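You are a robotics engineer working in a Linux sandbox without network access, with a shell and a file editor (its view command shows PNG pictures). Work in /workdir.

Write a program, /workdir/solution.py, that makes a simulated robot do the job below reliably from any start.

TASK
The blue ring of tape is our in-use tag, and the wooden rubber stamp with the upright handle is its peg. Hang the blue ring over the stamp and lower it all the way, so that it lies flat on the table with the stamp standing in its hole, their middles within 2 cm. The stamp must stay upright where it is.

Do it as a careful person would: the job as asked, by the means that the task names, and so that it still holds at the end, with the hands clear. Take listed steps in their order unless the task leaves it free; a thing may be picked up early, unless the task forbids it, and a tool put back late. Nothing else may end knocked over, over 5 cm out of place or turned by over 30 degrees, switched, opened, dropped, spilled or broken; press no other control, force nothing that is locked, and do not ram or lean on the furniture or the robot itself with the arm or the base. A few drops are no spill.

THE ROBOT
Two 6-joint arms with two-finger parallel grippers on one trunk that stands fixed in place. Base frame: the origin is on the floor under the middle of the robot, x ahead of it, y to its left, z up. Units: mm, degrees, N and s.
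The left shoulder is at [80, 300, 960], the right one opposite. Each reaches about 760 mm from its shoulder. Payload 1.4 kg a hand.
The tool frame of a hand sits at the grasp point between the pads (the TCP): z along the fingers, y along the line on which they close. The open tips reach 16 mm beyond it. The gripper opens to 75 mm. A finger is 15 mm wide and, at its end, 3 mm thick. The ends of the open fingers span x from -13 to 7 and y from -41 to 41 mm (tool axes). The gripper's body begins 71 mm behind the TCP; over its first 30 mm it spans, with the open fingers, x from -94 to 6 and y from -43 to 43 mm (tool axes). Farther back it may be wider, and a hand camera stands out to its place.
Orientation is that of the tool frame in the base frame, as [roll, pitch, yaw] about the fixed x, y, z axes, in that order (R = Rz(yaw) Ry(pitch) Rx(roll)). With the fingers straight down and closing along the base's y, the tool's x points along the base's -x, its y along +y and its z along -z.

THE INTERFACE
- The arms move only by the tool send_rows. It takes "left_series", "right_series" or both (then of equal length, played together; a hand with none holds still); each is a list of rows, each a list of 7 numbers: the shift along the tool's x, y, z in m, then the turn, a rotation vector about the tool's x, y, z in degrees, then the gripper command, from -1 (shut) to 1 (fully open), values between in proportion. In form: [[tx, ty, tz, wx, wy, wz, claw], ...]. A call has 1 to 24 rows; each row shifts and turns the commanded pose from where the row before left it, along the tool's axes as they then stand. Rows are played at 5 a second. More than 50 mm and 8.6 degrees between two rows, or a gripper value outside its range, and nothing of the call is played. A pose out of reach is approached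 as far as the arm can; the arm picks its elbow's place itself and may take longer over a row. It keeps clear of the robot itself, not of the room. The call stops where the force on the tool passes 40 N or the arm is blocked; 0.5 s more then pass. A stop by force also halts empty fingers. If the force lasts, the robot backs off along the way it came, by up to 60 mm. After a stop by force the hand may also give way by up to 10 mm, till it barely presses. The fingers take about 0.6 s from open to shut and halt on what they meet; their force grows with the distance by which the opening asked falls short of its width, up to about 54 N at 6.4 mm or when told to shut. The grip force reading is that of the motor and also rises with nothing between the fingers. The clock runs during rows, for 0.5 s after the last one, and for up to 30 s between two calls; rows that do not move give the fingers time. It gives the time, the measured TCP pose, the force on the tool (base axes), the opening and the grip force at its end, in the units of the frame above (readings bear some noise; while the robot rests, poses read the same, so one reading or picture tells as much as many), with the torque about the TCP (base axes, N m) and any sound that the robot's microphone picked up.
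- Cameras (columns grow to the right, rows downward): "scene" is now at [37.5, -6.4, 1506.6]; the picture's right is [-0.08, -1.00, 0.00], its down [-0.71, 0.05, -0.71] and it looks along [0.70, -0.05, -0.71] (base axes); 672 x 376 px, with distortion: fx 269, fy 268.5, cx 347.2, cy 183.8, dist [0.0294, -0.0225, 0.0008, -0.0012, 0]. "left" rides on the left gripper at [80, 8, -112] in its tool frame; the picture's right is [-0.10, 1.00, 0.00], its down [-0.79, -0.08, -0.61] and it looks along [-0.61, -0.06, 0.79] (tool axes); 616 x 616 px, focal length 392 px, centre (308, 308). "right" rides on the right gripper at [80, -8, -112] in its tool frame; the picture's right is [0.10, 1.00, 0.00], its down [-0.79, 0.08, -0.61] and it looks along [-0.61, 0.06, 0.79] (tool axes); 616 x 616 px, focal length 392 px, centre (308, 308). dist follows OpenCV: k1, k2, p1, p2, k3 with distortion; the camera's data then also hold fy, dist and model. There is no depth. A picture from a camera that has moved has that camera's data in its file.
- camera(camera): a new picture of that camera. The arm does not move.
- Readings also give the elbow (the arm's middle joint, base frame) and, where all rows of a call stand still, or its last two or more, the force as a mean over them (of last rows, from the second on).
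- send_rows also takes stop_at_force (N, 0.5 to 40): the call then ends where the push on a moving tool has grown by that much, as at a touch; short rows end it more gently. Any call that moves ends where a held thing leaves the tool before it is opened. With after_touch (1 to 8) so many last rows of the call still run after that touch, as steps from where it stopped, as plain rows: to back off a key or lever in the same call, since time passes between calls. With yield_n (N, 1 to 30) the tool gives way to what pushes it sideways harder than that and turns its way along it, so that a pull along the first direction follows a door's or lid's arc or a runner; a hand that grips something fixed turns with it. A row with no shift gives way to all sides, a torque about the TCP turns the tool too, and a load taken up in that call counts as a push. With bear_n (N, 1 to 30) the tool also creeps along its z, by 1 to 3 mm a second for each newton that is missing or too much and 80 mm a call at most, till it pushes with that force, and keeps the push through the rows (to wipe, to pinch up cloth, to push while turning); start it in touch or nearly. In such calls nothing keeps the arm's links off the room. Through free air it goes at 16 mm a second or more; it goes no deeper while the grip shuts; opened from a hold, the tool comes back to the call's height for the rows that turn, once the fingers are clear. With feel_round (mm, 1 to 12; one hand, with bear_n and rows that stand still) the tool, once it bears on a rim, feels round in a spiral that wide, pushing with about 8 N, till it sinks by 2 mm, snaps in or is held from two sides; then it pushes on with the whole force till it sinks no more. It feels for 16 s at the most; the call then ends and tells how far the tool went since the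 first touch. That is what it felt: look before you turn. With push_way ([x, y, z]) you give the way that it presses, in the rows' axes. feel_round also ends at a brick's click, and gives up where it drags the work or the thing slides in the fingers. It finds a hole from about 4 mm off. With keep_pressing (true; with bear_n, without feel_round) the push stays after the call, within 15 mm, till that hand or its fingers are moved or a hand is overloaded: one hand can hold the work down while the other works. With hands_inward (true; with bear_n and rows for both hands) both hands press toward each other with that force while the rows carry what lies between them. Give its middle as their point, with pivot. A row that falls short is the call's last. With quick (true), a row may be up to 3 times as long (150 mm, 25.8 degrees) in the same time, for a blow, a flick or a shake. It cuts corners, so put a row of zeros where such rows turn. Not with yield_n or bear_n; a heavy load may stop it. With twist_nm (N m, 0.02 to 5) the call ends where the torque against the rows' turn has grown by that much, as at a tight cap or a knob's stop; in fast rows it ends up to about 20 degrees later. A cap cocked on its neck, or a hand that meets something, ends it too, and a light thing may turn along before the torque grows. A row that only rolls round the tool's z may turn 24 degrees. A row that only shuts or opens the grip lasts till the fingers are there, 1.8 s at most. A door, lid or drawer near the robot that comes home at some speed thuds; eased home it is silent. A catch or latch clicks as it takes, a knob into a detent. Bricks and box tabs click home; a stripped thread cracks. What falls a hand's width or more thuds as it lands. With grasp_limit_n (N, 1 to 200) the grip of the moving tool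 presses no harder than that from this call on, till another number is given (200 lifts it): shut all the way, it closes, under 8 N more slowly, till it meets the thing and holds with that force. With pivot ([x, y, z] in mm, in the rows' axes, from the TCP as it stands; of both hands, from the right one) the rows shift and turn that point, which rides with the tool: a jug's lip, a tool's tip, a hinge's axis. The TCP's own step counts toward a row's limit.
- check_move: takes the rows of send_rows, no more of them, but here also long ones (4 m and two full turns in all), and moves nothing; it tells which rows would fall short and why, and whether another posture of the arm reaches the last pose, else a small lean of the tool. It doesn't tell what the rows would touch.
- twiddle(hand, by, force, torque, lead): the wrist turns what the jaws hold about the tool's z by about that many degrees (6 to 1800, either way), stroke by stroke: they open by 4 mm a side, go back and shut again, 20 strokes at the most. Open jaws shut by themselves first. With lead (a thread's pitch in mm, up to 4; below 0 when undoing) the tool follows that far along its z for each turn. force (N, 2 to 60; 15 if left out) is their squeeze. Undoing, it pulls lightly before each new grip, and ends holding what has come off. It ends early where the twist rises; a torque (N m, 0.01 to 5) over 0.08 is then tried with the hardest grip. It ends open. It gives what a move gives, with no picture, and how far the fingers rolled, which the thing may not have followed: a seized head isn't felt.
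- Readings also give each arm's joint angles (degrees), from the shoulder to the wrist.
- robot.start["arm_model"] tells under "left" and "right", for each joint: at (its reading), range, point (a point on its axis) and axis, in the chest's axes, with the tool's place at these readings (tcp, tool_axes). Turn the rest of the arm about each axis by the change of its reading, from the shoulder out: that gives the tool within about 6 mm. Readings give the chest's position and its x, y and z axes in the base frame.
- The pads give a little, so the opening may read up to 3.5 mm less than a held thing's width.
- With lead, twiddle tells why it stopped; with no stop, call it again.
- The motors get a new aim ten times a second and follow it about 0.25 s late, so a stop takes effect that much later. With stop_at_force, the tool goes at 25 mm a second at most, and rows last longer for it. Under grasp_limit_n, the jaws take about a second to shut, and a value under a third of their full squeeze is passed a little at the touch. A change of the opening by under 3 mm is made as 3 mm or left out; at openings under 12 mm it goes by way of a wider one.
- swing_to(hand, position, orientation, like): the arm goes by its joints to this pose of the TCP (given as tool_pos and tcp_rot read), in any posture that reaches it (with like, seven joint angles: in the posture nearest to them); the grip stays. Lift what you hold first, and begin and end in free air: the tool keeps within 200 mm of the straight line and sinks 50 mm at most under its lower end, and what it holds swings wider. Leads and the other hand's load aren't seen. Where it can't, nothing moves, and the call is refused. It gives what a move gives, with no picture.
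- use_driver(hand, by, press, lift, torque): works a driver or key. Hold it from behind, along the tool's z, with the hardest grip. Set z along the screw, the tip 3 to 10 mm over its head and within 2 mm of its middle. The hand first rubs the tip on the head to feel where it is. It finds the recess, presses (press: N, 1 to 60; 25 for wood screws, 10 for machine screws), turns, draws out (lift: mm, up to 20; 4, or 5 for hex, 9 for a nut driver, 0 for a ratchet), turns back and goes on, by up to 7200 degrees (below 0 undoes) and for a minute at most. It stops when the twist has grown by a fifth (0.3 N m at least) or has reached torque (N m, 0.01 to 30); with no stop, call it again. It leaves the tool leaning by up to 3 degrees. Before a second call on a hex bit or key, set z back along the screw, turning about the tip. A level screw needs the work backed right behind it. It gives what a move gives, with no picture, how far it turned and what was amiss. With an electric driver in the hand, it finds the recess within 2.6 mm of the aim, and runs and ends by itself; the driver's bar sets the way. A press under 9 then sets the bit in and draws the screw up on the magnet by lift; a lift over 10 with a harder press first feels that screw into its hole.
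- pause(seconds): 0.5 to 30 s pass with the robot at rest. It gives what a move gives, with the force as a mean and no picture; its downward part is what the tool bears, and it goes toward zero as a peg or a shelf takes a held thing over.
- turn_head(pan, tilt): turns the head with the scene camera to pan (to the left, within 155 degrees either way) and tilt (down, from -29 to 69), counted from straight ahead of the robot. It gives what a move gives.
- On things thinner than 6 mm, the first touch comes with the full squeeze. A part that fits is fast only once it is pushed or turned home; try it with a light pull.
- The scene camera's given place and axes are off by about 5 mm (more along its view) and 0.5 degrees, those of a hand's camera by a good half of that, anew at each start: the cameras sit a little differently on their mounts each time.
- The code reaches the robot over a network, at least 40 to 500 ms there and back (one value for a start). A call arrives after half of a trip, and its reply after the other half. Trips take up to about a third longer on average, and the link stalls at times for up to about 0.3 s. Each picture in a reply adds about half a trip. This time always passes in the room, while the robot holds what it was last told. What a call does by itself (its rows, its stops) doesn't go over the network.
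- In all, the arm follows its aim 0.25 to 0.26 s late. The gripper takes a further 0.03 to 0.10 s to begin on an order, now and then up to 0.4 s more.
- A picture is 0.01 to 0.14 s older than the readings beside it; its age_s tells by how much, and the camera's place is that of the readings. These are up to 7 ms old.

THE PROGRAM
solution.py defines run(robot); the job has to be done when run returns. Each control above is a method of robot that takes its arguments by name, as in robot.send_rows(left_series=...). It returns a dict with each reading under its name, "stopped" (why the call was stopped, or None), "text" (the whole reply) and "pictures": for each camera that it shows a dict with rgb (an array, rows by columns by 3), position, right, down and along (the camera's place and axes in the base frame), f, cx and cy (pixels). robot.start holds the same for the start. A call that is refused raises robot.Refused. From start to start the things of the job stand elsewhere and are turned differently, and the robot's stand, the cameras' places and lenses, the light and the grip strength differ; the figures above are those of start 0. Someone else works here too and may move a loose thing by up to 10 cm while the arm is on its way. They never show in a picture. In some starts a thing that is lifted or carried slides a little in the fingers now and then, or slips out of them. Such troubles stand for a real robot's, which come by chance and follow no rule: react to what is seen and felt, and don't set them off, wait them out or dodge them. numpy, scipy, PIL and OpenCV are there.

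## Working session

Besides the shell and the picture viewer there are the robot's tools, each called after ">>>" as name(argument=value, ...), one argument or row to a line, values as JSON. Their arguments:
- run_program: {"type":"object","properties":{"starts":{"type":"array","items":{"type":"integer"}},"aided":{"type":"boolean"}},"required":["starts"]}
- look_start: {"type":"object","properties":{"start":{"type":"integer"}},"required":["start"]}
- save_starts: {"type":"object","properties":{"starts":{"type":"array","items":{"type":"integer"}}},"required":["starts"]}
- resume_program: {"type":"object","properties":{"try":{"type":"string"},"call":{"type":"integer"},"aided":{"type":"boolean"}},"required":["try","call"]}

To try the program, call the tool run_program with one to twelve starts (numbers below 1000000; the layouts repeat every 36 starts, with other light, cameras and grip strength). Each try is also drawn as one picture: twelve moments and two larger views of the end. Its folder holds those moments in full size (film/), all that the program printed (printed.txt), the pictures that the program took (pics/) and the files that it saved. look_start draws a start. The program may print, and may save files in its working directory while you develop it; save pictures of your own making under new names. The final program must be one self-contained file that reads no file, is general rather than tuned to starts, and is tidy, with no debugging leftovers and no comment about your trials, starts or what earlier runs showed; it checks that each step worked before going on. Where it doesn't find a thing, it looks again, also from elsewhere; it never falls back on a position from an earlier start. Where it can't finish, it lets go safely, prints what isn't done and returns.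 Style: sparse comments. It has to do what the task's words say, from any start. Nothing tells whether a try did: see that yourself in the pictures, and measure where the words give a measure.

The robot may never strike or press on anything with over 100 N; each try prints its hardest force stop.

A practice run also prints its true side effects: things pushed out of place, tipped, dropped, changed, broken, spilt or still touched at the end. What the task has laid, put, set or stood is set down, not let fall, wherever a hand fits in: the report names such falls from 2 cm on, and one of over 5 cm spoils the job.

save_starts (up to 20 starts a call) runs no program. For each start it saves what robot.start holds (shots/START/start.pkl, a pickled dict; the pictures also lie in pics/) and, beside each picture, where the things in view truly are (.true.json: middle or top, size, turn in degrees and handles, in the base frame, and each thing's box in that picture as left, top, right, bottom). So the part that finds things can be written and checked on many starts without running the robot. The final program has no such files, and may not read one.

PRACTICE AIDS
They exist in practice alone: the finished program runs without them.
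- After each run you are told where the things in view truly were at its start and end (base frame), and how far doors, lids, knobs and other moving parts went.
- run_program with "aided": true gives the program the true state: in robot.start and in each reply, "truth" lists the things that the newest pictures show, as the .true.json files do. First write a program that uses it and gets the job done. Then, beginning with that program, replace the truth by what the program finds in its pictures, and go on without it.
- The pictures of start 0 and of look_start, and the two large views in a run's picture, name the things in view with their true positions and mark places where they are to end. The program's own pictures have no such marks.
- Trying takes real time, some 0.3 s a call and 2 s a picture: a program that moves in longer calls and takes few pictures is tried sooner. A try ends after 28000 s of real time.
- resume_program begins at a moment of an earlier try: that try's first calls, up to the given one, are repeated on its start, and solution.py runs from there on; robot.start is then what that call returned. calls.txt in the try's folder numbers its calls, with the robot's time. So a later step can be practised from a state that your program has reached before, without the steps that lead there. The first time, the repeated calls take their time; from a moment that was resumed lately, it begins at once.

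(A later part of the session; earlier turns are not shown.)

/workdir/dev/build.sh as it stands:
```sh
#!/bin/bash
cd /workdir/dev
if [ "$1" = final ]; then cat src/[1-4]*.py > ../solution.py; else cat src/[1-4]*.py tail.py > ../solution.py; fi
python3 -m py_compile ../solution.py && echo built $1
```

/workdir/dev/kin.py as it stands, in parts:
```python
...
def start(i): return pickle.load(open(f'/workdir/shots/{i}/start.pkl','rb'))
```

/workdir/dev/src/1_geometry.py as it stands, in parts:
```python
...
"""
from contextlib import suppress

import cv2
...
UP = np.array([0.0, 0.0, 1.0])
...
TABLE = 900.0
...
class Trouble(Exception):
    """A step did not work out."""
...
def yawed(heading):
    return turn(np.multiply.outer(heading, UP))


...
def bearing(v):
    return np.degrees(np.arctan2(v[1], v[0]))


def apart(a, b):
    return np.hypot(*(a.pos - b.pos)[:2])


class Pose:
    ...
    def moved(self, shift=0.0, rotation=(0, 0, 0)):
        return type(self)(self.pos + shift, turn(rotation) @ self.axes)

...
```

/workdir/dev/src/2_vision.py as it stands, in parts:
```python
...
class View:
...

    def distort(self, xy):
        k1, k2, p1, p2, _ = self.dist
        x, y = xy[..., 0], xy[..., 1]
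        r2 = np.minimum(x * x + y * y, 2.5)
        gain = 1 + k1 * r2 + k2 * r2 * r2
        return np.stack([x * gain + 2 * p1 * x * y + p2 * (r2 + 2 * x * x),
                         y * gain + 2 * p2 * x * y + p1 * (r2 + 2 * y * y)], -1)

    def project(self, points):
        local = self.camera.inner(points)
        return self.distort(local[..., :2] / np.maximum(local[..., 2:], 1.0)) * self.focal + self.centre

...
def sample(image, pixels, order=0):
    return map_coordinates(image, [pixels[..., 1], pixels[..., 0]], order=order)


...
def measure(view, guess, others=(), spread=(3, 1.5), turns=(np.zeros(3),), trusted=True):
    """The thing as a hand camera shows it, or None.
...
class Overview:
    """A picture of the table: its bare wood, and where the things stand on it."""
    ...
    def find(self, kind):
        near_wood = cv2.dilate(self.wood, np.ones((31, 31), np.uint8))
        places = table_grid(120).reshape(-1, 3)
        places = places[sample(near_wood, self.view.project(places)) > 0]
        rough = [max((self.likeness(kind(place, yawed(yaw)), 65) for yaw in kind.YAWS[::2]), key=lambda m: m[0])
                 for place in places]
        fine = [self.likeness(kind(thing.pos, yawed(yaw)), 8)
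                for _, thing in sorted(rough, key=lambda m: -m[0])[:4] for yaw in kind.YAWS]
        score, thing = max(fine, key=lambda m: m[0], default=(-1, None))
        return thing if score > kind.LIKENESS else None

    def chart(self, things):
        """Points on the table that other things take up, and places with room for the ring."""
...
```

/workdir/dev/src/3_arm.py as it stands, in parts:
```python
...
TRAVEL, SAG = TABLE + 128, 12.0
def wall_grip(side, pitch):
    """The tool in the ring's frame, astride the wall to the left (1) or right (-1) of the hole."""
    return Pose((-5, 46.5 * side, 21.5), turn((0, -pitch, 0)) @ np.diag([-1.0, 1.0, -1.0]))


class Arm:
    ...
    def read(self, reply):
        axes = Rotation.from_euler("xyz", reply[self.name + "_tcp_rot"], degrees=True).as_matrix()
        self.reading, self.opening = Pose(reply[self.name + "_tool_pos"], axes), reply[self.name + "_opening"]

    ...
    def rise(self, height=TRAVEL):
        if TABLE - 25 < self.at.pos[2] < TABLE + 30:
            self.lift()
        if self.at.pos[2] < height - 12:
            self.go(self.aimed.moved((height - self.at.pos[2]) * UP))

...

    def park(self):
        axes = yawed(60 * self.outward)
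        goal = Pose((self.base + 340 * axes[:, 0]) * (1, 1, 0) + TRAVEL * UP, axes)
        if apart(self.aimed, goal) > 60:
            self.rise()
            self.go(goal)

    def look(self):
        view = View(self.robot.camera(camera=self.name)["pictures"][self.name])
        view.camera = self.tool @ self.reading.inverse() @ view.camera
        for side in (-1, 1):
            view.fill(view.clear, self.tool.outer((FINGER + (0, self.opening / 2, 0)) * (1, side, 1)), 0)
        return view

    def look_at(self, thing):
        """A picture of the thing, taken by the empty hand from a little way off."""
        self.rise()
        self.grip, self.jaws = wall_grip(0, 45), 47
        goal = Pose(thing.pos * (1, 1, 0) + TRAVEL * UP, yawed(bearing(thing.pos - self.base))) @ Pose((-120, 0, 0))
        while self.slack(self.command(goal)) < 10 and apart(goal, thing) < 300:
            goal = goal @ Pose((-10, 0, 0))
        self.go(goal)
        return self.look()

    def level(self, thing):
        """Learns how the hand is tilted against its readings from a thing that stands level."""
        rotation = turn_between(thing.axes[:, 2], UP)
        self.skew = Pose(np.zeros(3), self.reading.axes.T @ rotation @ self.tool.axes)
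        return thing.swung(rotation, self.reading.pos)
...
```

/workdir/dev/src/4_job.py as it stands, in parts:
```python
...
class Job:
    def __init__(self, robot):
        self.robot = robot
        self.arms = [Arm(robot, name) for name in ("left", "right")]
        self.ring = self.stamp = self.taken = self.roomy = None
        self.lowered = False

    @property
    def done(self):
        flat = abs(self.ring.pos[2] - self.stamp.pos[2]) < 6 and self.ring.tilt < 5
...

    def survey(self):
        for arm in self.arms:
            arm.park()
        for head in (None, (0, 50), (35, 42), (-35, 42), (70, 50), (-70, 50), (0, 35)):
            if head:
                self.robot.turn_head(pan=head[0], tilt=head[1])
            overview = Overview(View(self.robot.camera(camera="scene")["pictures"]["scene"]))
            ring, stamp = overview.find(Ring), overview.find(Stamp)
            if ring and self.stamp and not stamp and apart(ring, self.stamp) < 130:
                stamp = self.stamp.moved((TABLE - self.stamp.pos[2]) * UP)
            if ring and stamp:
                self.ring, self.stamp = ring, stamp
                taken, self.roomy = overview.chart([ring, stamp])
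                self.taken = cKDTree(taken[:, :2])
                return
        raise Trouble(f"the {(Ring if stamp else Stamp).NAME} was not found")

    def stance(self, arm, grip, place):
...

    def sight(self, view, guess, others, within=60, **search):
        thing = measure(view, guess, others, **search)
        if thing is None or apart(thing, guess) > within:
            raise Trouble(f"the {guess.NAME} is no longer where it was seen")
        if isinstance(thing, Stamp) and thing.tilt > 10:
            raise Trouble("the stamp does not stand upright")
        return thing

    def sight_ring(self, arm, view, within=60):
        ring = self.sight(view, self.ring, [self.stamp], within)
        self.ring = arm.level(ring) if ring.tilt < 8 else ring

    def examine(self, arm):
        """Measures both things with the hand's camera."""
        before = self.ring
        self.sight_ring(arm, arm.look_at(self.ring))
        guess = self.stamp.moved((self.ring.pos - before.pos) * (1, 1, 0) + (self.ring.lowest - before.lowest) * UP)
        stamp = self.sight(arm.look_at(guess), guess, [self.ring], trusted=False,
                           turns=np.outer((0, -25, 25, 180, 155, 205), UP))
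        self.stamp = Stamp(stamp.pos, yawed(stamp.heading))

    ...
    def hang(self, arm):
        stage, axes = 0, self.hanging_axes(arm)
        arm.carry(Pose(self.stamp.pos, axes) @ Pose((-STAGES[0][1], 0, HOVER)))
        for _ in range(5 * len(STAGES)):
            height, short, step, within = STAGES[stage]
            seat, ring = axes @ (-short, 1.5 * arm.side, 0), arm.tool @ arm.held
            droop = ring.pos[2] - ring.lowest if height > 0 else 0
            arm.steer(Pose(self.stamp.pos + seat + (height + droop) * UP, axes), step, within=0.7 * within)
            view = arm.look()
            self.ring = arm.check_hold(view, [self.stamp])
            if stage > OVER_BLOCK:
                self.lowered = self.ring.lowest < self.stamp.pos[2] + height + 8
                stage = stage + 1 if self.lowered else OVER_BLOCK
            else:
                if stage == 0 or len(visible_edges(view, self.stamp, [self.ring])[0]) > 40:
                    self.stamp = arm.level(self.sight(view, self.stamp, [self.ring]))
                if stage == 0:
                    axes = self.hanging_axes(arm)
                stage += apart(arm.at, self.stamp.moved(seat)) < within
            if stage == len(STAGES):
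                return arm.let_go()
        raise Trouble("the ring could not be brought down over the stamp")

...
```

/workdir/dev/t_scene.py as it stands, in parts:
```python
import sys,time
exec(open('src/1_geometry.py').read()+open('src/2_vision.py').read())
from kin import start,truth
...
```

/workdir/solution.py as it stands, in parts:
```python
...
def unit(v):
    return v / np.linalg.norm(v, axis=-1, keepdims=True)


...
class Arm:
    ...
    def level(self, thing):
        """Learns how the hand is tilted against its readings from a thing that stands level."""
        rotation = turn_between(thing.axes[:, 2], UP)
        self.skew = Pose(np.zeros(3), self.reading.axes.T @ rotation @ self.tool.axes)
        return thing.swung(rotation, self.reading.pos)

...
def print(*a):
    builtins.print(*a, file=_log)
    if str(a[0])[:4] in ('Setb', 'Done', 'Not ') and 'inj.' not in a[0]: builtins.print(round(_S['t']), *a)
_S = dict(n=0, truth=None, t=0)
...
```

```bash
cd /workdir/dev; cp -r src src_v2; python3 - <<'EOF'
import re
def sub(f,a,b):
    s=open(f).read(); assert s.count(a)==1,(f,a,s.count(a)); open(f,'w').write(s.replace(a,b))
sub('src/2_vision.py','''    def distort(self, xy):
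''','''    def coarsen(self, by):
        self.rgb = cv2.GaussianBlur(self.rgb, (0, 0), 0.75 * by)[::by, ::by]
        self.focal, self.centre = self.focal / by, self.centre / by
        return self

    def distort(self, xy):
''')
sub('src/3_arm.py','''    def look_at(self, thing):
        """A picture of the thing, taken by the empty hand from a little way off."""
        self.rise()
        self.grip, self.jaws = wall_grip(0, 45), 47
        goal = Pose(thing.pos * (1, 1, 0) + TRAVEL * UP, yawed(bearing(thing.pos - self.base))) @ Pose((-120, 0, 0))
''','''    def look_at(self, thing, aside=0):
        """A picture of the thing, taken by the empty hand from a little way off."""
        self.rise()
        self.grip, self.jaws = wall_grip(0, 45), 47
        axes = yawed(bearing(thing.pos - self.base) + aside)
        goal = Pose(thing.pos * (1, 1, 0) + TRAVEL * UP, axes) @ Pose((-120, 0, 0))
''')
sub('src/4_job.py','''        self.lowered = False

    @property''','''        self.lowered = False
        self.asides = deque((0, 20, -20))

    @property''')
sub('src/4_job.py','''    def survey(self):
        for arm in self.arms:
            arm.park()
        for head in (None, (0, 50), (35, 42), (-35, 42), (70, 50), (-70, 50), (0, 35)):
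            if head:
                self.robot.turn_head(pan=head[0], tilt=head[1])
            overview = Overview(View(self.robot.camera(camera="scene")["pictures"]["scene"]))
            ring, stamp = overview.find(Ring), overview.find(Stamp)
            if ring and self.stamp and not stamp and apart(ring, self.stamp) < 130:
                stamp = self.stamp.moved((TABLE - self.stamp.pos[2]) * UP)
            if ring and stamp:
                self.ring, self.stamp = ring, stamp
                taken, self.roomy = overview.chart([ring, stamp])
                self.taken = cKDTree(taken[:, :2])
                return
        raise Trouble(f"the {(Ring if stamp else Stamp).NAME} was not found")
''','''    def park(self):
        for arm in self.arms:
            arm.park()

    def views(self):
        """Pictures of the table: from the head, turned ever farther, and then from each hand."""
        for head in (None, (35, 42), (-35, 42), (70, 50), (-70, 50), (0, 45)):
            if head:
                self.robot.turn_head(pan=head[0], tilt=head[1])
            yield View(self.robot.camera(camera="scene")["pictures"]["scene"])
        for arm in self.arms:
            for heading in (15, -15, -45):
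                yield arm.look_at(Pose(arm.base + 500 * yawed(heading * arm.outward)[:, 0])).coarsen(3)
            arm.park()

    def survey(self):
        self.park()
        ring = stamp = first = None
        for overview in map(Overview, self.views()):
            ring, stamp, first = ring or overview.find(Ring), stamp or overview.find(Stamp), first or overview
            if ring and self.stamp and not stamp and apart(ring, self.stamp) < 130:  # The ring may hide it.
                stamp = self.stamp.moved((TABLE - self.stamp.pos[2]) * UP)
            if ring and stamp:
                taken, self.roomy = first.chart([ring, stamp])
                self.ring, self.stamp, self.taken = ring, stamp, cKDTree(taken[:, :2])
                return self.park()
        raise Trouble(f"the {(Ring if stamp else Stamp).NAME} was not found")
''')
sub('src/4_job.py','''        thing = measure(view, guess, others, **search)
        if thing is None or apart(thing, guess) > within:
''','''        thing = measure(view, guess, others, **search)
        if thing is None:
            self.asides.rotate()
        if thing is None or apart(thing, guess) > within:
''')
sub('src/4_job.py','''        """Measures both things with the hand's camera."""
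        before = self.ring
        self.sight_ring(arm, arm.look_at(self.ring))
''','''        """Measures both things with the hand's camera, from a new side after each miss."""
        before, aside = self.ring, self.asides[0]
        self.sight_ring(arm, arm.look_at(self.ring, aside))
''')
sub('src/4_job.py','''self.sight(arm.look_at(guess), guess''','''self.sight(arm.look_at(guess, aside), guess''')
sub('src/1_geometry.py','''from contextlib import suppress
''','''from collections import deque
from contextlib import suppress
''')
EOF
cat > blind.py <<'EOF'

# ================= development: the head camera is made to miss things =================
_find, _init = Overview.find, Job.__init__
def _binit(job, robot):
    _init(job, robot)
    k = int(abs(robot.start['left_tool_pos'][0]) * 10) % 3
    _S['blind'] = [(Stamp,), (Ring,), (Ring, Stamp)][k]
    job.asides.rotate(1 + int(abs(robot.start['left_tool_pos'][1]) * 10) % 2)
    builtins.print('blind', [b.NAME for b in _S['blind']], 'aside', job.asides[0])
def _bfind(ov, kind):
    head = ov.view.camera.pos[2] > 1400
    res = None if head and kind in _S['blind'] else _find(ov, kind)
    print(' find', 'head' if head else 'hand', kind.NAME, res and (res.pos, round(res.heading)))
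    return res
Overview.find, Job.__init__ = _bfind, _binit
EOF
./build.sh; cat blind.py >> ../solution.py; python3 -m py_compile ../solution.py
```

```text
built
```

>>> run_program(
  starts=[252,253,254,255,256,257,262,266,270,273,278,281],
  aided=true,
)

```text
start 252: the program ran to its end; ended at 122 s after 94 calls; force stops 0; side effects: none; picture: runs/019_start252/film.png
truly, at the start (base frame, mm): masking tape middle [572.0, -164.0, 912.0], turned 85.0 degrees; work table top [820.0, 350.0, 900.0], turned -90.0 degrees; rubber stamp middle [576.0, -1.0, 939.0], turned -90.0 degrees; masking tape middle [600.0, 260.0, 912.0], turned -90.0 degrees
truly, at the end (base frame, mm): masking tape middle [576.0, 1.0, 912.0], turned 130.0 degrees; work table top [820.0, 350.0, 900.0], turned -90.0 degrees; rubber stamp middle [576.0, -1.0, 939.0], turned -90.0 degrees
blind ['blue ring', 'stamp'] aside 20
122 Done: the blue ring lies flat round the stamp.

start 253: the program ran to its end; ended at 137 s after 80 calls; force stops 0; side effects: none; picture: runs/019_start253/film.png
truly, at the start (base frame, mm): masking tape middle [518.0, -222.0, 912.0], turned -20.0 degrees; work table top [770.0, 250.0, 900.0], turned -90.0 degrees; rubber stamp middle [458.0, -18.0, 939.0], turned -90.0 degrees; masking tape middle [550.0, 160.0, 912.0], turned -90.0 degrees
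truly, at the end (base frame, mm): masking tape middle [459.0, -17.0, 912.0], turned 33.0 degrees; work table top [770.0, 250.0, 900.0], turned -90.0 degrees; rubber stamp middle [458.0, -18.0, 939.0], turned -90.0 degrees
blind ['stamp'] aside -20
137 Done: the blue ring lies flat round the stamp.

start 254: the program ran to its end; ended at 131 s after 89 calls; force stops 0; side effects: none; picture: runs/019_start254/film.png
truly, at the start (base frame, mm): masking tape middle [510.0, -158.0, 912.0], turned 75.0 degrees; work table top [770.0, 350.0, 900.0], turned -90.0 degrees; rubber stamp middle [422.0, 22.0, 939.0], turned -90.0 degrees; masking tape middle [550.0, 260.0, 912.0], turned -90.0 degrees
truly, at the end (base frame, mm): masking tape middle [422.0, 24.0, 912.0], turned 126.0 degrees; work table top [770.0, 350.0, 900.0], turned -90.0 degrees; rubber stamp middle [422.0, 22.0, 939.0], turned -90.0 degrees
blind ['stamp'] aside -20
131 Done: the blue ring lies flat round the stamp.

start 255: the program ran to its end; ended at 140 s after 93 calls; force stops 0; side effects: none; picture: runs/019_start255/film.png
truly, at the start (base frame, mm): masking tape middle [489.0, -107.0, 912.0], turned -93.0 degrees; work table top [820.0, 250.0, 900.0], turned -90.0 degrees; rubber stamp middle [469.0, 95.0, 939.0], turned -90.0 degrees; masking tape middle [600.0, 160.0, 912.0], turned -90.0 degrees
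truly, at the end (base frame, mm): masking tape middle [468.0, 97.0, 912.0], turned -27.0 degrees; work table top [820.0, 250.0, 900.0], turned -90.0 degrees; rubber stamp middle [469.0, 95.0, 939.0], turned -90.0 degrees
blind ['blue ring'] aside -20
140 Done: the blue ring lies flat round the stamp.

start 256: the program ran to its end; ended at 401 s after 251 calls; force stops 0; side effects: none; picture: runs/019_start256/film.png
truly, at the start (base frame, mm): masking tape middle [605.0, -122.0, 912.0], turned 62.0 degrees; work table top [820.0, 300.0, 900.0], turned -90.0 degrees; rubber stamp middle [466.0, 27.0, 939.0], turned -90.0 degrees; masking tape middle [600.0, 210.0, 912.0], turned -90.0 degrees
truly, at the end (base frame, mm): masking tape middle [467.0, 29.0, 912.0], turned 120.0 degrees; work table top [820.0, 300.0, 900.0], turned -90.0 degrees; rubber stamp middle [466.0, 27.0, 939.0], turned -90.0 degrees
blind ['blue ring', 'stamp'] aside -20
71 Setback: the blue ring is no longer where it was seen.
256 Setback: the stamp is no longer where it was seen.
401 Done: the blue ring lies flat round the stamp.

start 257: the program ran to its end; ended at 137 s after 88 calls; force stops 0; side effects: none; picture: runs/019_start257/film.png
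truly, at the start (base frame, mm): masking tape middle [543.0, -193.0, 912.0], turned -27.0 degrees; work table top [820.0, 300.0, 900.0], turned -90.0 degrees; rubber stamp middle [539.0, -46.0, 939.0], turned -90.0 degrees; masking tape middle [600.0, 210.0, 912.0], turned -90.0 degrees
truly, at the end (base frame, mm): masking tape middle [540.0, -44.0, 912.0], turned 3.0 degrees; work table top [820.0, 300.0, 900.0], turned -90.0 degrees; rubber stamp middle [539.0, -46.0, 939.0], turned -90.0 degrees
blind ['blue ring'] aside -20
136 Done: the blue ring lies flat round the stamp.

start 262: the program ran to its end; ended at 110 s after 80 calls; force stops 0; side effects: none; picture: runs/019_start262/film.png
truly, at the start (base frame, mm): masking tape middle [604.0, -150.0, 912.0], turned -168.0 degrees; work table top [820.0, 300.0, 900.0], turned -90.0 degrees; rubber stamp middle [537.0, 11.0, 939.0], turned -90.0 degrees; masking tape middle [600.0, 210.0, 912.0], turned -90.0 degrees
truly, at the end (base frame, mm): masking tape middle [538.0, 13.0, 912.0], turned -117.0 degrees; work table top [820.0, 300.0, 900.0], turned -90.0 degrees; rubber stamp middle [537.0, 11.0, 939.0], turned -90.0 degrees
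blind ['blue ring'] aside 20
110 Done: the blue ring lies flat round the stamp.

start 266: the program ran to its end; ended at 123 s after 85 calls; force stops 0; side effects: none; picture: runs/019_start266/film.png
truly, at the start (base frame, mm): masking tape middle [624.0, -150.0, 912.0], turned 83.0 degrees; work table top [820.0, 350.0, 900.0], turned -90.0 degrees; rubber stamp middle [493.0, 104.0, 939.0], turned -90.0 degrees; masking tape middle [600.0, 260.0, 912.0], turned -90.0 degrees
truly, at the end (base frame, mm): masking tape middle [495.0, 106.0, 912.0], turned 155.0 degrees; work table top [820.0, 350.0, 900.0], turned -90.0 degrees; rubber stamp middle [493.0, 104.0, 939.0], turned -90.0 degrees
blind ['blue ring'] aside 20
123 Done: the blue ring lies flat round the stamp.

start 270: the program ran to its end; ended at 654 s after 336 calls; force stops 0; side effects: none; picture: runs/019_start270/film.png
truly, at the start (base frame, mm): masking tape middle [443.0, -229.0, 912.0], turned -56.0 degrees; work table top [770.0, 250.0, 900.0], turned -90.0 degrees; rubber stamp middle [459.0, -99.0, 939.0], turned -90.0 degrees; masking tape middle [550.0, 160.0, 912.0], turned -90.0 degrees
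truly, at the end (base frame, mm): masking tape middle [443.0, -229.0, 912.0], turned -56.0 degrees; work table top [770.0, 250.0, 900.0], turned -90.0 degrees; rubber stamp middle [459.0, -99.0, 939.0], turned -90.0 degrees
blind ['blue ring'] aside 20
55 Setback: the blue ring is no longer where it was seen.
99 Setback: the blue ring is no longer where it was seen.
142 Setback: the blue ring is no longer where it was seen.
184 Setback: the blue ring is no longer where it was seen.
227 Setback: the blue ring is no longer where it was seen.
270 Setback: the blue ring is no longer where it was seen.
312 Setback: the blue ring is no longer where it was seen.
355 Setback: the blue ring is no longer where it was seen.
397 Setback: the blue ring is no longer where it was seen.
439 Setback: the blue ring is no longer where it was seen.
481 Setback: the blue ring is no longer where it was seen.
523 Setback: the blue ring is no longer where it was seen.
565 Setback: the blue ring is no longer where it was seen.
607 Setback: the blue ring is no longer where it was seen.
649 Setback: the blue ring is no longer where it was seen.
653 Not done: the blue ring does not lie flat round the stamp.

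start 273: the program ran to its end; ended at 771 s after 409 calls; force stops 0; side effects: none; picture: runs/019_start273/film.png
truly, at the start (base frame, mm): masking tape middle [495.0, 438.0, 912.0], turned -45.0 degrees; rubber stamp middle [409.0, 539.0, 939.0], turned -45.0 degrees; masking tape middle [276.0, 643.0, 912.0], turned -45.0 degrees
truly, at the end (base frame, mm): masking tape middle [495.0, 438.0, 912.0], turned -45.0 degrees; work table top [368.0, 863.0, 900.0], turned -45.0 degrees; rubber stamp middle [409.0, 539.0, 939.0], turned -45.0 degrees; masking tape middle [276.0, 643.0, 912.0], turned -45.0 degrees
blind ['stamp'] aside 20
62 Setback: the stamp was not found.
114 Setback: the stamp was not found.
166 Setback: the stamp was not found.
217 Setback: the stamp was not found.
268 Setback: the stamp was not found.
318 Setback: the stamp was not found.
368 Setback: the stamp was not found.
419 Setback: the stamp was not found.
469 Setback: the stamp was not found.
520 Setback: the stamp was not found.
570 Setback: the stamp was not found.
620 Setback: the stamp was not found.
670 Setback: the stamp was not found.
721 Setback: the stamp was not found.
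771 Setback: the stamp was not found.
771 Not done: the blue ring does not lie flat round the stamp.

start 278: the program ran to its end; ended at 143 s after 92 calls; force stops 0; side effects: none; picture: runs/019_start278/film.png
truly, at the start (base frame, mm): masking tape middle [563.0, -155.0, 912.0], turned -167.0 degrees; work table top [770.0, 350.0, 900.0], turned -90.0 degrees; rubber stamp middle [410.0, 153.0, 939.0], turned -90.0 degrees; masking tape middle [550.0, 260.0, 912.0], turned -90.0 degrees
truly, at the end (base frame, mm): masking tape middle [409.0, 156.0, 912.0], turned -118.0 degrees; work table top [770.0, 350.0, 900.0], turned -90.0 degrees; rubber stamp middle [410.0, 153.0, 939.0], turned -90.0 degrees
blind ['stamp'] aside 20
143 Done: the blue ring lies flat round the stamp.

start 281: the program ran to its end; ended at 635 s after 278 calls; force stops 0; side effects: none; picture: runs/019_start281/film.png
truly, at the start (base frame, mm): masking tape middle [564.0, -215.0, 912.0], turned -98.0 degrees; work table top [820.0, 300.0, 900.0], turned -90.0 degrees; rubber stamp middle [456.0, 115.0, 939.0], turned -90.0 degrees; masking tape middle [600.0, 210.0, 912.0], turned -90.0 degrees
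truly, at the end (base frame, mm): masking tape middle [564.0, -215.0, 912.0], turned -98.0 degrees; work table top [820.0, 300.0, 900.0], turned -90.0 degrees; rubber stamp middle [456.0, 115.0, 939.0], turned -90.0 degrees
blind ['blue ring'] aside 20
44 Setback: the blue ring is out of reach.
91 Setback: the blue ring is no longer where it was seen.
144 Setback: the blue ring is no longer where it was seen.
196 Setback: the blue ring is no longer where it was seen.
231 Setback: the blue ring is out of reach.
278 Setback: the blue ring is no longer where it was seen.
312 Setback: the blue ring is out of reach.
358 Setback: the blue ring is no longer where it was seen.
392 Setback: the blue ring is out of reach.
438 Setback: the blue ring is no longer where it was seen.
473 Setback: the blue ring is out of reach.
519 Setback: the blue ring is no longer where it was seen.
554 Setback: the blue ring is out of reach.
600 Setback: the blue ring is no longer where it was seen.
635 Setback: the blue ring is out of reach.
635 Not done: the blue ring does not lie flat round the stamp.
```

```bash
cd /workdir/runs; for s in 270 273 281 256; do echo "== $s"; grep -v '^   \|find head' 019_start$s/log.txt | cut -c1-170 | head -22; done
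```

```text
== 270
>> survey 0
 find hand blue ring None
 find hand blue ring None
 find hand blue ring (array([ 457.8, -293. ,  900. ]), 0)
<< survey [ 457.8 -293.   900. ] [457.8 -93.  900. ] -80 [mask [443.0, -229.0, 912.0] t0] [rubb [459.0, -99.0, 939.0] t0 y-90.0]
>> plan 50.9
<< plan right [ -5.  -46.5  21.5] [  0. -45.   0.] relay
>> examine 50.9
 M1 blue ring  [ 444.1 -226.4  890.1] d[-13.8  66.5  -9.9] tilt [2.  0.7] h11 q0.99/325 0.2s [mask [443.0, -229.0, 912.0] t0] [rubb [459.0, -99.0, 939.0] t0 y-90.0]
Setback: the blue ring is no longer where it was seen.
>> survey 55.1
 find hand blue ring None
 find hand blue ring None
 find hand blue ring (array([ 454.8, -294.9,  900. ]), 0)
<< survey [ 454.8 -294.9  900. ] [453.4 -94.8 900. ] -80 [mask [443.0, -229.0, 912.0] t0] [rubb [459.0, -99.0, 939.0] t0 y-90.0]
>> plan 94.4
<< plan right [ -5.  -46.5  21.5] [  0. -45.   0.] relay
>> examine 94.4
 M2 blue ring  [ 443.9 -226.5  889.9] d[-10.9  68.4 -10.1] tilt [2.  0.7] h10 q0.98/325 0.2s [mask [443.0, -229.0, 912.0] t0] [rubb [459.0, -99.0, 939.0] t0 y-90.0]
Setback: the blue ring is no longer where it was seen.
>> survey 98.7
 find hand blue ring None
== 273
>> survey 0
 find hand stamp None
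 find hand stamp None
 find hand stamp None
 find hand stamp None
 find hand stamp None
 find hand stamp None
Setback: the stamp was not found.
>> survey 62.5
 find hand stamp None
 find hand stamp None
 find hand stamp None
 find hand stamp None
 find hand stamp None
 find hand stamp None
Setback: the stamp was not found.
>> survey 114.3
 find hand stamp None
 find hand stamp None
 find hand stamp None
 find hand stamp None
 find hand stamp None
== 281
>> survey 0
 find hand blue ring (array([824.7, 697.4, 900. ]), 0)
<< survey [824.7 697.4 900. ] [450.2 116.3 900. ] -80 [mask [564.0, -215.0, 912.0] t0] [rubb [456.0, 115.0, 939.0] t0 y-90.0]
>> plan 44.3
Setback: the blue ring is out of reach.
>> survey 44.3
 find hand blue ring None
 find hand blue ring None
 find hand blue ring (array([ 607.8, -275.6,  900. ]), 0)
<< survey [ 607.8 -275.6  900. ] [451.1 117.4 900. ] -80 [mask [564.0, -215.0, 912.0] t0] [rubb [456.0, 115.0, 939.0] t0 y-90.0]
>> plan 85.8
<< plan right [ -5.  -46.5  21.5] [  0. -45.   0.] relay
>> examine 85.8
 M1 blue ring  [ 567.9 -207.8  896.6] d[-39.9  67.8  -3.4] tilt [ 0.9 -0.9] h12 q0.97/325 0.2s [mask [564.0, -215.0, 912.0] t0] [rubb [456.0, 115.0, 939.0] t0 y-90.0]
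Setback: the blue ring is no longer where it was seen.
>> survey 91.2
 find hand blue ring None
 find hand blue ring None
 find hand blue ring (array([ 600., -280.,  900.]), 0)
<< survey [ 600. -280.  900.] [451.  117.3 900. ] -80 [mask [564.0, -215.0, 912.0] t0] [rubb [456.0, 115.0, 939.0] t0 y-90.0]
>> plan 139.1
<< plan right [ -5.  -46.5  21.5] [  0. -45.   0.] relay
== 256
>> survey 0
 find hand blue ring None
 find hand stamp None
 find hand blue ring None
 find hand stamp None
 find hand blue ring (array([ 612. , -122.7,  900. ]), 0)
 find hand stamp (array([470.,  26., 900.]), -80)
<< survey [ 612.  -122.7  900. ] [470.  26. 900.] -80 [mask [605.0, -122.0, 912.0] t0] [rubb [466.0, 27.0, 939.0] t0 y-90.0]
>> plan 52.1
<< plan right [-5.  46.5 21.5] [  0. -45.   0.] 
>> examine 52.1
 M1 blue ring  [ 610.8 -109.7  926.4] d[-1.2 12.9 26.4] tilt [-5.  -3.2] h3 q1.00/324 0.2s [mask [605.0, -122.0, 912.0] t0] [rubb [466.0, 27.0, 939.0] t0 y-90.0] [mask [6
 M2 stamp  [456.8  37.6 918.8] d[-0.6  5.9  2.9] tilt [ 0.3 -0.4] h-92 q0.97/252 0.9s [mask [605.0, -122.0, 912.0] t0] [rubb [466.0, 27.0, 939.0] t0 y-90.0] [mask [600.0,
<< examine done False apart 210.3 dz -2.9
>> plan 62.9
<< plan right [-5.  46.5 21.5] [  0. -45.   0.] 
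>> pick 62.9
 M3 blue ring NONE [ 599.4 -117.   915.9] d[0. 0. 0.] tilt [-0. -0.] h3 q0.07/279 0.3s [mask [567.0, -51.0, 912.0] t0] [rubb [466.0, 27.0, 939.0] t0 y-90.0] [mask [600.0,
Setback: the blue ring is no longer where it was seen.
>> survey 70.8
 find hand blue ring None
 find hand stamp None
```

```bash
cd /workdir/runs; ls 019_start270/pics | head -30; ls 019_start273/pics | head -30; ls 019_start281/pics | head -30; diff -r ../dev/src ../dev/src_v2 | wc -l
```

```text
000_left.json
000_left.png
000_right.json
000_right.png
000_scene.json
000_scene.png
009_scene.json
009_scene.png
011_scene.json
011_scene.png
013_scene.json
013_scene.png
015_scene.json
015_scene.png
017_scene.json
017_scene.png
019_scene.json
019_scene.png
021_left.json
021_left.png
024_left.json
024_left.png
026_left.json
026_left.png
032_right.json
032_right.png
034_scene.json
034_scene.png
037_scene.json
037_scene.png
000_left.json
000_left.png
000_right.json
000_right.png
000_scene.json
000_scene.png
006_scene.json
006_scene.png
008_scene.json
008_scene.png
010_scene.json
010_scene.png
012_scene.json
012_scene.png
014_scene.json
014_scene.png
016_scene.json
016_scene.png
018_left.json
018_left.png
021_left.json
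021_left.png
023_left.json
023_left.png
029_right.json
029_right.png
031_right.json
031_right.png
034_right.json
034_right.png
000_left.json
000_left.png
000_right.json
000_right.png
000_scene.json
000_scene.png
007_scene.json
007_scene.png
010_scene.json
010_scene.png
012_scene.json
012_scene.png
014_scene.json
014_scene.png
016_scene.json
016_scene.png
018_scene.json
018_scene.png
020_left.json
020_left.png
023_scene.json
023_scene.png
026_scene.json
026_scene.png
028_scene.json
028_scene.png
030_scene.json
030_scene.png
032_scene.json
032_scene.png
75
```

```bash
cd /workdir/dev; python3 - <<'EOF'
def sub(f,a,b):
    s=open(f).read(); assert s.count(a)==1,(f,a,s.count(a)); open(f,'w').write(s.replace(a,b))
sub('src/2_vision.py','''        places = places[sample(near_wood, self.view.project(places)) > 0]
''','''        steep = unit(self.view.camera.pos - places)[:, 2] > 0.32
        places = places[steep & (sample(near_wood, self.view.project(places)) > 0)]
''')
sub('src/4_job.py','''            for heading in (15, -15, -45):
                yield arm.look_at(Pose(arm.base + 500 * yawed''','''            for heading in (45, 15, -15, -45):
                yield arm.look_at(Pose(arm.base + 450 * yawed''')
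sub('src/4_job.py','''    def sight(self, view, guess, others, within=60, **search):''','''    def sight(self, view, guess, others, within=np.inf, **search):''')
sub('src/4_job.py','''    def sight_ring(self, arm, view, within=60):''','''    def sight_ring(self, arm, view, within=np.inf):''')
sub('src/4_job.py','''        guess = self.stamp.moved((self.ring.pos - before.pos) * (1, 1, 0) + (self.ring.lowest - before.lowest) * UP)
''','''        bias = np.append((self.ring.pos - before.pos)[:2], self.ring.lowest - before.lowest)
        guess = self.stamp.moved(np.clip(bias, -25, 25))
''')
sub('src/4_job.py','''arm.level(self.sight(view, self.stamp, [self.ring]))''','''arm.level(self.sight(view, self.stamp, [self.ring], 60))''')
EOF
./build.sh; cat blind.py >> ../solution.py; python3 -m py_compile ../solution.py; sed -n '/def examine/,/def pick/p' src/4_job.py
```

```text
built
    def examine(self, arm):
        """Measures both things with the hand's camera, from a new side after each miss."""
        before, aside = self.ring, self.asides[0]
        self.sight_ring(arm, arm.look_at(self.ring, aside))
        bias = np.append((self.ring.pos - before.pos)[:2], self.ring.lowest - before.lowest)
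        guess = self.stamp.moved(np.clip(bias, -25, 25))
        stamp = self.sight(arm.look_at(guess, aside), guess, [self.ring], trusted=False,
                           turns=np.outer((0, -25, 25, 180, 155, 205), UP))
        self.stamp = Stamp(stamp.pos, yawed(stamp.heading))

    def pick(self, arm, grip):
```

>>> run_program(
  starts=[270,273,281,256,258,260,263,268,271,276,282,286],
  aided=true,
)

```text
start 270: the program ran to its end; ended at 344 s after 236 calls; force stops 0; side effects: none; picture: runs/020_start270/film.png
truly, at the start (base frame, mm): masking tape middle [443.0, -229.0, 912.0], turned -56.0 degrees; work table top [770.0, 250.0, 900.0], turned -90.0 degrees; rubber stamp middle [459.0, -99.0, 939.0], turned -90.0 degrees; masking tape middle [550.0, 160.0, 912.0], turned -90.0 degrees
truly, at the end (base frame, mm): masking tape middle [461.0, -98.0, 912.0], turned -43.0 degrees; work table top [770.0, 250.0, 900.0], turned -90.0 degrees; rubber stamp middle [459.0, -99.0, 939.0], turned -90.0 degrees
blind ['blue ring'] aside 20
87 Setback: the ring slid in the fingers as it was lifted.
147 Setback: the blue ring was not found.
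344 Done: the blue ring lies flat round the stamp.

start 273: the program ran to its end; ended at 754 s after 465 calls; force stops 1, the hardest at 40 N; side effects: none; picture: runs/020_start273/film.png
truly, at the start (base frame, mm): masking tape middle [495.0, 438.0, 912.0], turned -45.0 degrees; rubber stamp middle [409.0, 539.0, 939.0], turned -45.0 degrees; masking tape middle [276.0, 643.0, 912.0], turned -45.0 degrees
truly, at the end (base frame, mm): masking tape middle [241.0, 546.0, 912.0], turned -22.0 degrees; rubber stamp middle [409.0, 539.0, 939.0], turned -45.0 degrees; masking tape middle [280.0, 654.0, 912.0], turned -45.0 degrees
blind ['stamp'] aside 20
62 Setback: the stamp was not found.
107 Setback: the ring cannot be hung as it now sits in the fingers.
125 Setback: stopped in row 1 (left hand): the force on the tool passed its limit at 40 N (the readings are from after the stop); the commanded pose is now the measured one.
181 Setback: the stamp was not found.
232 Setback: the stamp was not found.
284 Setback: the stamp was not found.
336 Setback: the stamp was not found.
388 Setback: the stamp was not found.
440 Setback: the stamp was not found.
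493 Setback: the stamp was not found.
545 Setback: the stamp was not found.
597 Setback: the stamp was not found.
650 Setback: the stamp was not found.
702 Setback: the stamp was not found.
754 Setback: the stamp was not found.
754 Not done: the blue ring does not lie flat round the stamp.

start 281: the program ran to its end; ended at 293 s after 159 calls; force stops 0; side effects: none; picture: runs/020_start281/film.png
truly, at the start (base frame, mm): masking tape middle [564.0, -215.0, 912.0], turned -98.0 degrees; work table top [820.0, 300.0, 900.0], turned -90.0 degrees; rubber stamp middle [456.0, 115.0, 939.0], turned -90.0 degrees; masking tape middle [600.0, 210.0, 912.0], turned -90.0 degrees
truly, at the end (base frame, mm): masking tape middle [456.0, 113.0, 912.0], turned -116.0 degrees; work table top [820.0, 300.0, 900.0], turned -90.0 degrees; rubber stamp middle [456.0, 115.0, 939.0], turned -90.0 degrees
blind ['blue ring'] aside 20
117 Setback: the ring cannot be hung as it now sits in the fingers.
293 Done: the blue ring lies flat round the stamp.

start 256: the program ran to its end; ended at 134 s after 86 calls; force stops 0; side effects: none; picture: runs/020_start256/film.png
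truly, at the start (base frame, mm): masking tape middle [605.0, -122.0, 912.0], turned 62.0 degrees; work table top [820.0, 300.0, 900.0], turned -90.0 degrees; rubber stamp middle [466.0, 27.0, 939.0], turned -90.0 degrees; masking tape middle [600.0, 210.0, 912.0], turned -90.0 degrees
truly, at the end (base frame, mm): masking tape middle [468.0, 28.0, 912.0], turned 120.0 degrees; work table top [820.0, 300.0, 900.0], turned -90.0 degrees; rubber stamp middle [466.0, 27.0, 939.0], turned -90.0 degrees
blind ['blue ring', 'stamp'] aside -20
134 Done: the blue ring lies flat round the stamp.

start 258: the program ran to its end; ended at 1562 s after 907 calls; force stops 0; side effects: none; picture: runs/020_start258/film.png
truly, at the start (base frame, mm): masking tape middle [649.0, -82.0, 912.0], turned 113.0 degrees; work table top [970.0, 350.0, 900.0], turned -90.0 degrees; rubber stamp middle [616.0, 70.0, 939.0], turned -90.0 degrees; masking tape middle [750.0, 260.0, 912.0], turned -90.0 degrees
truly, at the end (base frame, mm): masking tape middle [595.0, -56.0, 912.0], turned -172.0 degrees; work table top [970.0, 350.0, 900.0], turned -90.0 degrees; rubber stamp middle [616.0, 70.0, 939.0], turned -90.0 degrees
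blind ['blue ring', 'stamp'] aside -20
179 Setback: the blue ring is no longer where it was seen.
1561 Not done: the blue ring does not lie flat round the stamp.

start 260: the program ran to its end; ended at 625 s after 335 calls; force stops 0; side effects: none; picture: runs/020_start260/film.png
truly, at the start (base frame, mm): masking tape middle [655.0, -156.0, 912.0], turned 129.0 degrees; work table top [870.0, 300.0, 900.0], turned -90.0 degrees; rubber stamp middle [526.0, 45.0, 939.0], turned -90.0 degrees; masking tape middle [650.0, 210.0, 912.0], turned -90.0 degrees
truly, at the end (base frame, mm): masking tape middle [655.0, -156.0, 912.0], turned 129.0 degrees; work table top [870.0, 300.0, 900.0], turned -90.0 degrees; rubber stamp middle [526.0, 45.0, 939.0], turned -90.0 degrees
blind ['stamp'] aside -20
31 Setback: the stamp is out of reach.
70 Setback: the stamp is no longer where it was seen.
120 Setback: the stamp is no longer where it was seen.
168 Setback: the stamp is no longer where it was seen.
218 Setback: the stamp is no longer where it was seen.
266 Setback: the stamp is no longer where it was seen.
315 Setback: the stamp is no longer where it was seen.
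343 Setback: the stamp is out of reach.
382 Setback: the stamp is no longer where it was seen.
411 Setback: the stamp is out of reach.
429 Setback: the stamp is out of reach.
468 Setback: the stamp is no longer where it was seen.
517 Setback: the stamp is no longer where it was seen.
566 Setback: the stamp is no longer where it was seen.
615 Setback: the stamp is no longer where it was seen.
625 Not done: the blue ring does not lie flat round the stamp.

start 263: the program ran to its end; ended at 918 s after 439 calls; force stops 0; side effects: none; picture: runs/020_start263/film.png
truly, at the start (base frame, mm): masking tape middle [626.0, -174.0, 912.0], turned -45.0 degrees; work table top [870.0, 300.0, 900.0], turned -90.0 degrees; rubber stamp middle [638.0, 24.0, 939.0], turned -90.0 degrees; masking tape middle [650.0, 210.0, 912.0], turned -90.0 degrees
truly, at the end (base frame, mm): masking tape middle [626.0, -174.0, 912.0], turned -45.0 degrees; work table top [870.0, 300.0, 900.0], turned -90.0 degrees; rubber stamp middle [638.0, 24.0, 939.0], turned -90.0 degrees
blind ['stamp'] aside -20
79 Setback: the stamp was not found.
143 Setback: the stamp was not found.
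209 Setback: the stamp was not found.
274 Setback: the stamp was not found.
314 Setback: the stamp is out of reach.
378 Setback: the stamp was not found.
444 Setback: the stamp was not found.
484 Setback: the stamp is out of reach.
549 Setback: the stamp was not found.
614 Setback: the stamp was not found.
680 Setback: the stamp was not found.
745 Setback: the stamp was not found.
810 Setback: the stamp was not found.
851 Setback: the stamp is out of reach.
918 Setback: the stamp was not found.
918 Not done: the blue ring does not lie flat round the stamp.

start 268: the program ran to its end; ended at 1064 s after 590 calls; force stops 0; side effects: none; picture: runs/020_start268/film.png
truly, at the start (base frame, mm): masking tape middle [533.0, -90.0, 912.0], turned 103.0 degrees; work table top [820.0, 350.0, 900.0], turned -90.0 degrees; rubber stamp middle [600.0, 112.0, 939.0], turned -90.0 degrees; masking tape middle [600.0, 260.0, 912.0], turned -90.0 degrees
truly, at the end (base frame, mm): masking tape middle [603.0, 112.0, 912.0], turned 73.0 degrees; work table top [820.0, 350.0, 900.0], turned -90.0 degrees; rubber stamp middle [601.0, 113.0, 939.0], turned -89.0 degrees
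blind ['blue ring', 'stamp'] aside -20
73 Setback: the blue ring is no longer where it was seen.
149 Setback: the blue ring is no longer where it was seen.
200 Setback: the blue ring is no longer where it was seen.
265 Setback: the blue ring is no longer where it was seen.
312 Setback: the blue ring is no longer where it was seen.
375 Setback: the blue ring is no longer where it was seen.
440 Setback: the blue ring is no longer where it was seen.
505 Setback: the blue ring is no longer where it was seen.
569 Setback: the blue ring is no longer where it was seen.
632 Setback: the blue ring is no longer where it was seen.
696 Setback: the blue ring is no longer where it was seen.
1064 Done: the blue ring lies flat round the stamp.

start 271: the program ran to its end; ended at 125 s after 92 calls; force stops 0; side effects: none; picture: runs/020_start271/film.png
truly, at the start (base frame, mm): masking tape middle [435.0, -214.0, 912.0], turned 13.0 degrees; work table top [770.0, 250.0, 900.0], turned -90.0 degrees; rubber stamp middle [518.0, 9.0, 939.0], turned -90.0 degrees; masking tape middle [550.0, 160.0, 912.0], turned -90.0 degrees
truly, at the end (base frame, mm): masking tape middle [520.0, 8.0, 912.0], turned 44.0 degrees; work table top [770.0, 250.0, 900.0], turned -90.0 degrees; rubber stamp middle [518.0, 9.0, 939.0], turned -90.0 degrees
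blind ['blue ring'] aside 20
125 Done: the blue ring lies flat round the stamp.

start 276: the program ran to its end; ended at 615 s after 349 calls; force stops 0; side effects: none; picture: runs/020_start276/film.png
truly, at the start (base frame, mm): masking tape middle [579.0, -148.0, 912.0], turned -44.0 degrees; work table top [820.0, 300.0, 900.0], turned -90.0 degrees; rubber stamp middle [543.0, 44.0, 939.0], turned -90.0 degrees; masking tape middle [600.0, 210.0, 912.0], turned -90.0 degrees
truly, at the end (base frame, mm): masking tape middle [579.0, -148.0, 912.0], turned -44.0 degrees; work table top [820.0, 300.0, 900.0], turned -90.0 degrees; rubber stamp middle [543.0, 44.0, 939.0], turned -90.0 degrees
blind ['blue ring', 'stamp'] aside -20
47 Setback: the blue ring is no longer where it was seen.
87 Setback: the blue ring is no longer where it was seen.
127 Setback: the blue ring is no longer where it was seen.
168 Setback: the blue ring is no longer where it was seen.
207 Setback: the blue ring is no longer where it was seen.
247 Setback: the blue ring is no longer where it was seen.
287 Setback: the blue ring is no longer where it was seen.
327 Setback: the blue ring is no longer where it was seen.
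366 Setback: the blue ring is no longer where it was seen.
407 Setback: the blue ring is no longer where it was seen.
447 Setback: the blue ring is no longer where it was seen.
488 Setback: the blue ring is no longer where it was seen.
528 Setback: the blue ring is no longer where it was seen.
568 Setback: the blue ring is no longer where it was seen.
608 Setback: the blue ring is no longer where it was seen.
615 Not done: the blue ring does not lie flat round the stamp.

start 282: the program ran to its end; ended at 119 s after 91 calls; force stops 0; side effects: none; picture: runs/020_start282/film.png
truly, at the start (base frame, mm): masking tape middle [482.0, -18.0, 912.0], turned -4.0 degrees; work table top [820.0, 350.0, 900.0], turned -90.0 degrees; rubber stamp middle [560.0, 96.0, 939.0], turned -90.0 degrees; masking tape middle [600.0, 260.0, 912.0], turned -90.0 degrees
truly, at the end (base frame, mm): masking tape middle [559.0, 96.0, 912.0], turned -86.0 degrees; work table top [820.0, 350.0, 900.0], turned -90.0 degrees; rubber stamp middle [560.0, 96.0, 939.0], turned -90.0 degrees
blind ['blue ring', 'stamp'] aside 20
119 Done: the blue ring lies flat round the stamp.

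start 286: the program ran to its end; ended at 182 s after 110 calls; force stops 0; side effects: none; picture: runs/020_start286/film.png
truly, at the start (base frame, mm): masking tape middle [426.0, -100.0, 912.0], turned 168.0 degrees; work table top [770.0, 300.0, 900.0], turned -90.0 degrees; rubber stamp middle [471.0, 23.0, 939.0], turned -90.0 degrees; masking tape middle [550.0, 210.0, 912.0], turned -90.0 degrees
truly, at the end (base frame, mm): masking tape middle [473.0, 24.0, 912.0], turned -147.0 degrees; work table top [770.0, 300.0, 900.0], turned -90.0 degrees; rubber stamp middle [471.0, 23.0, 939.0], turned -90.0 degrees
blind ['stamp'] aside 20
67 Setback: the blue ring is no longer where it was seen.
182 Done: the blue ring lies flat round the stamp.
```

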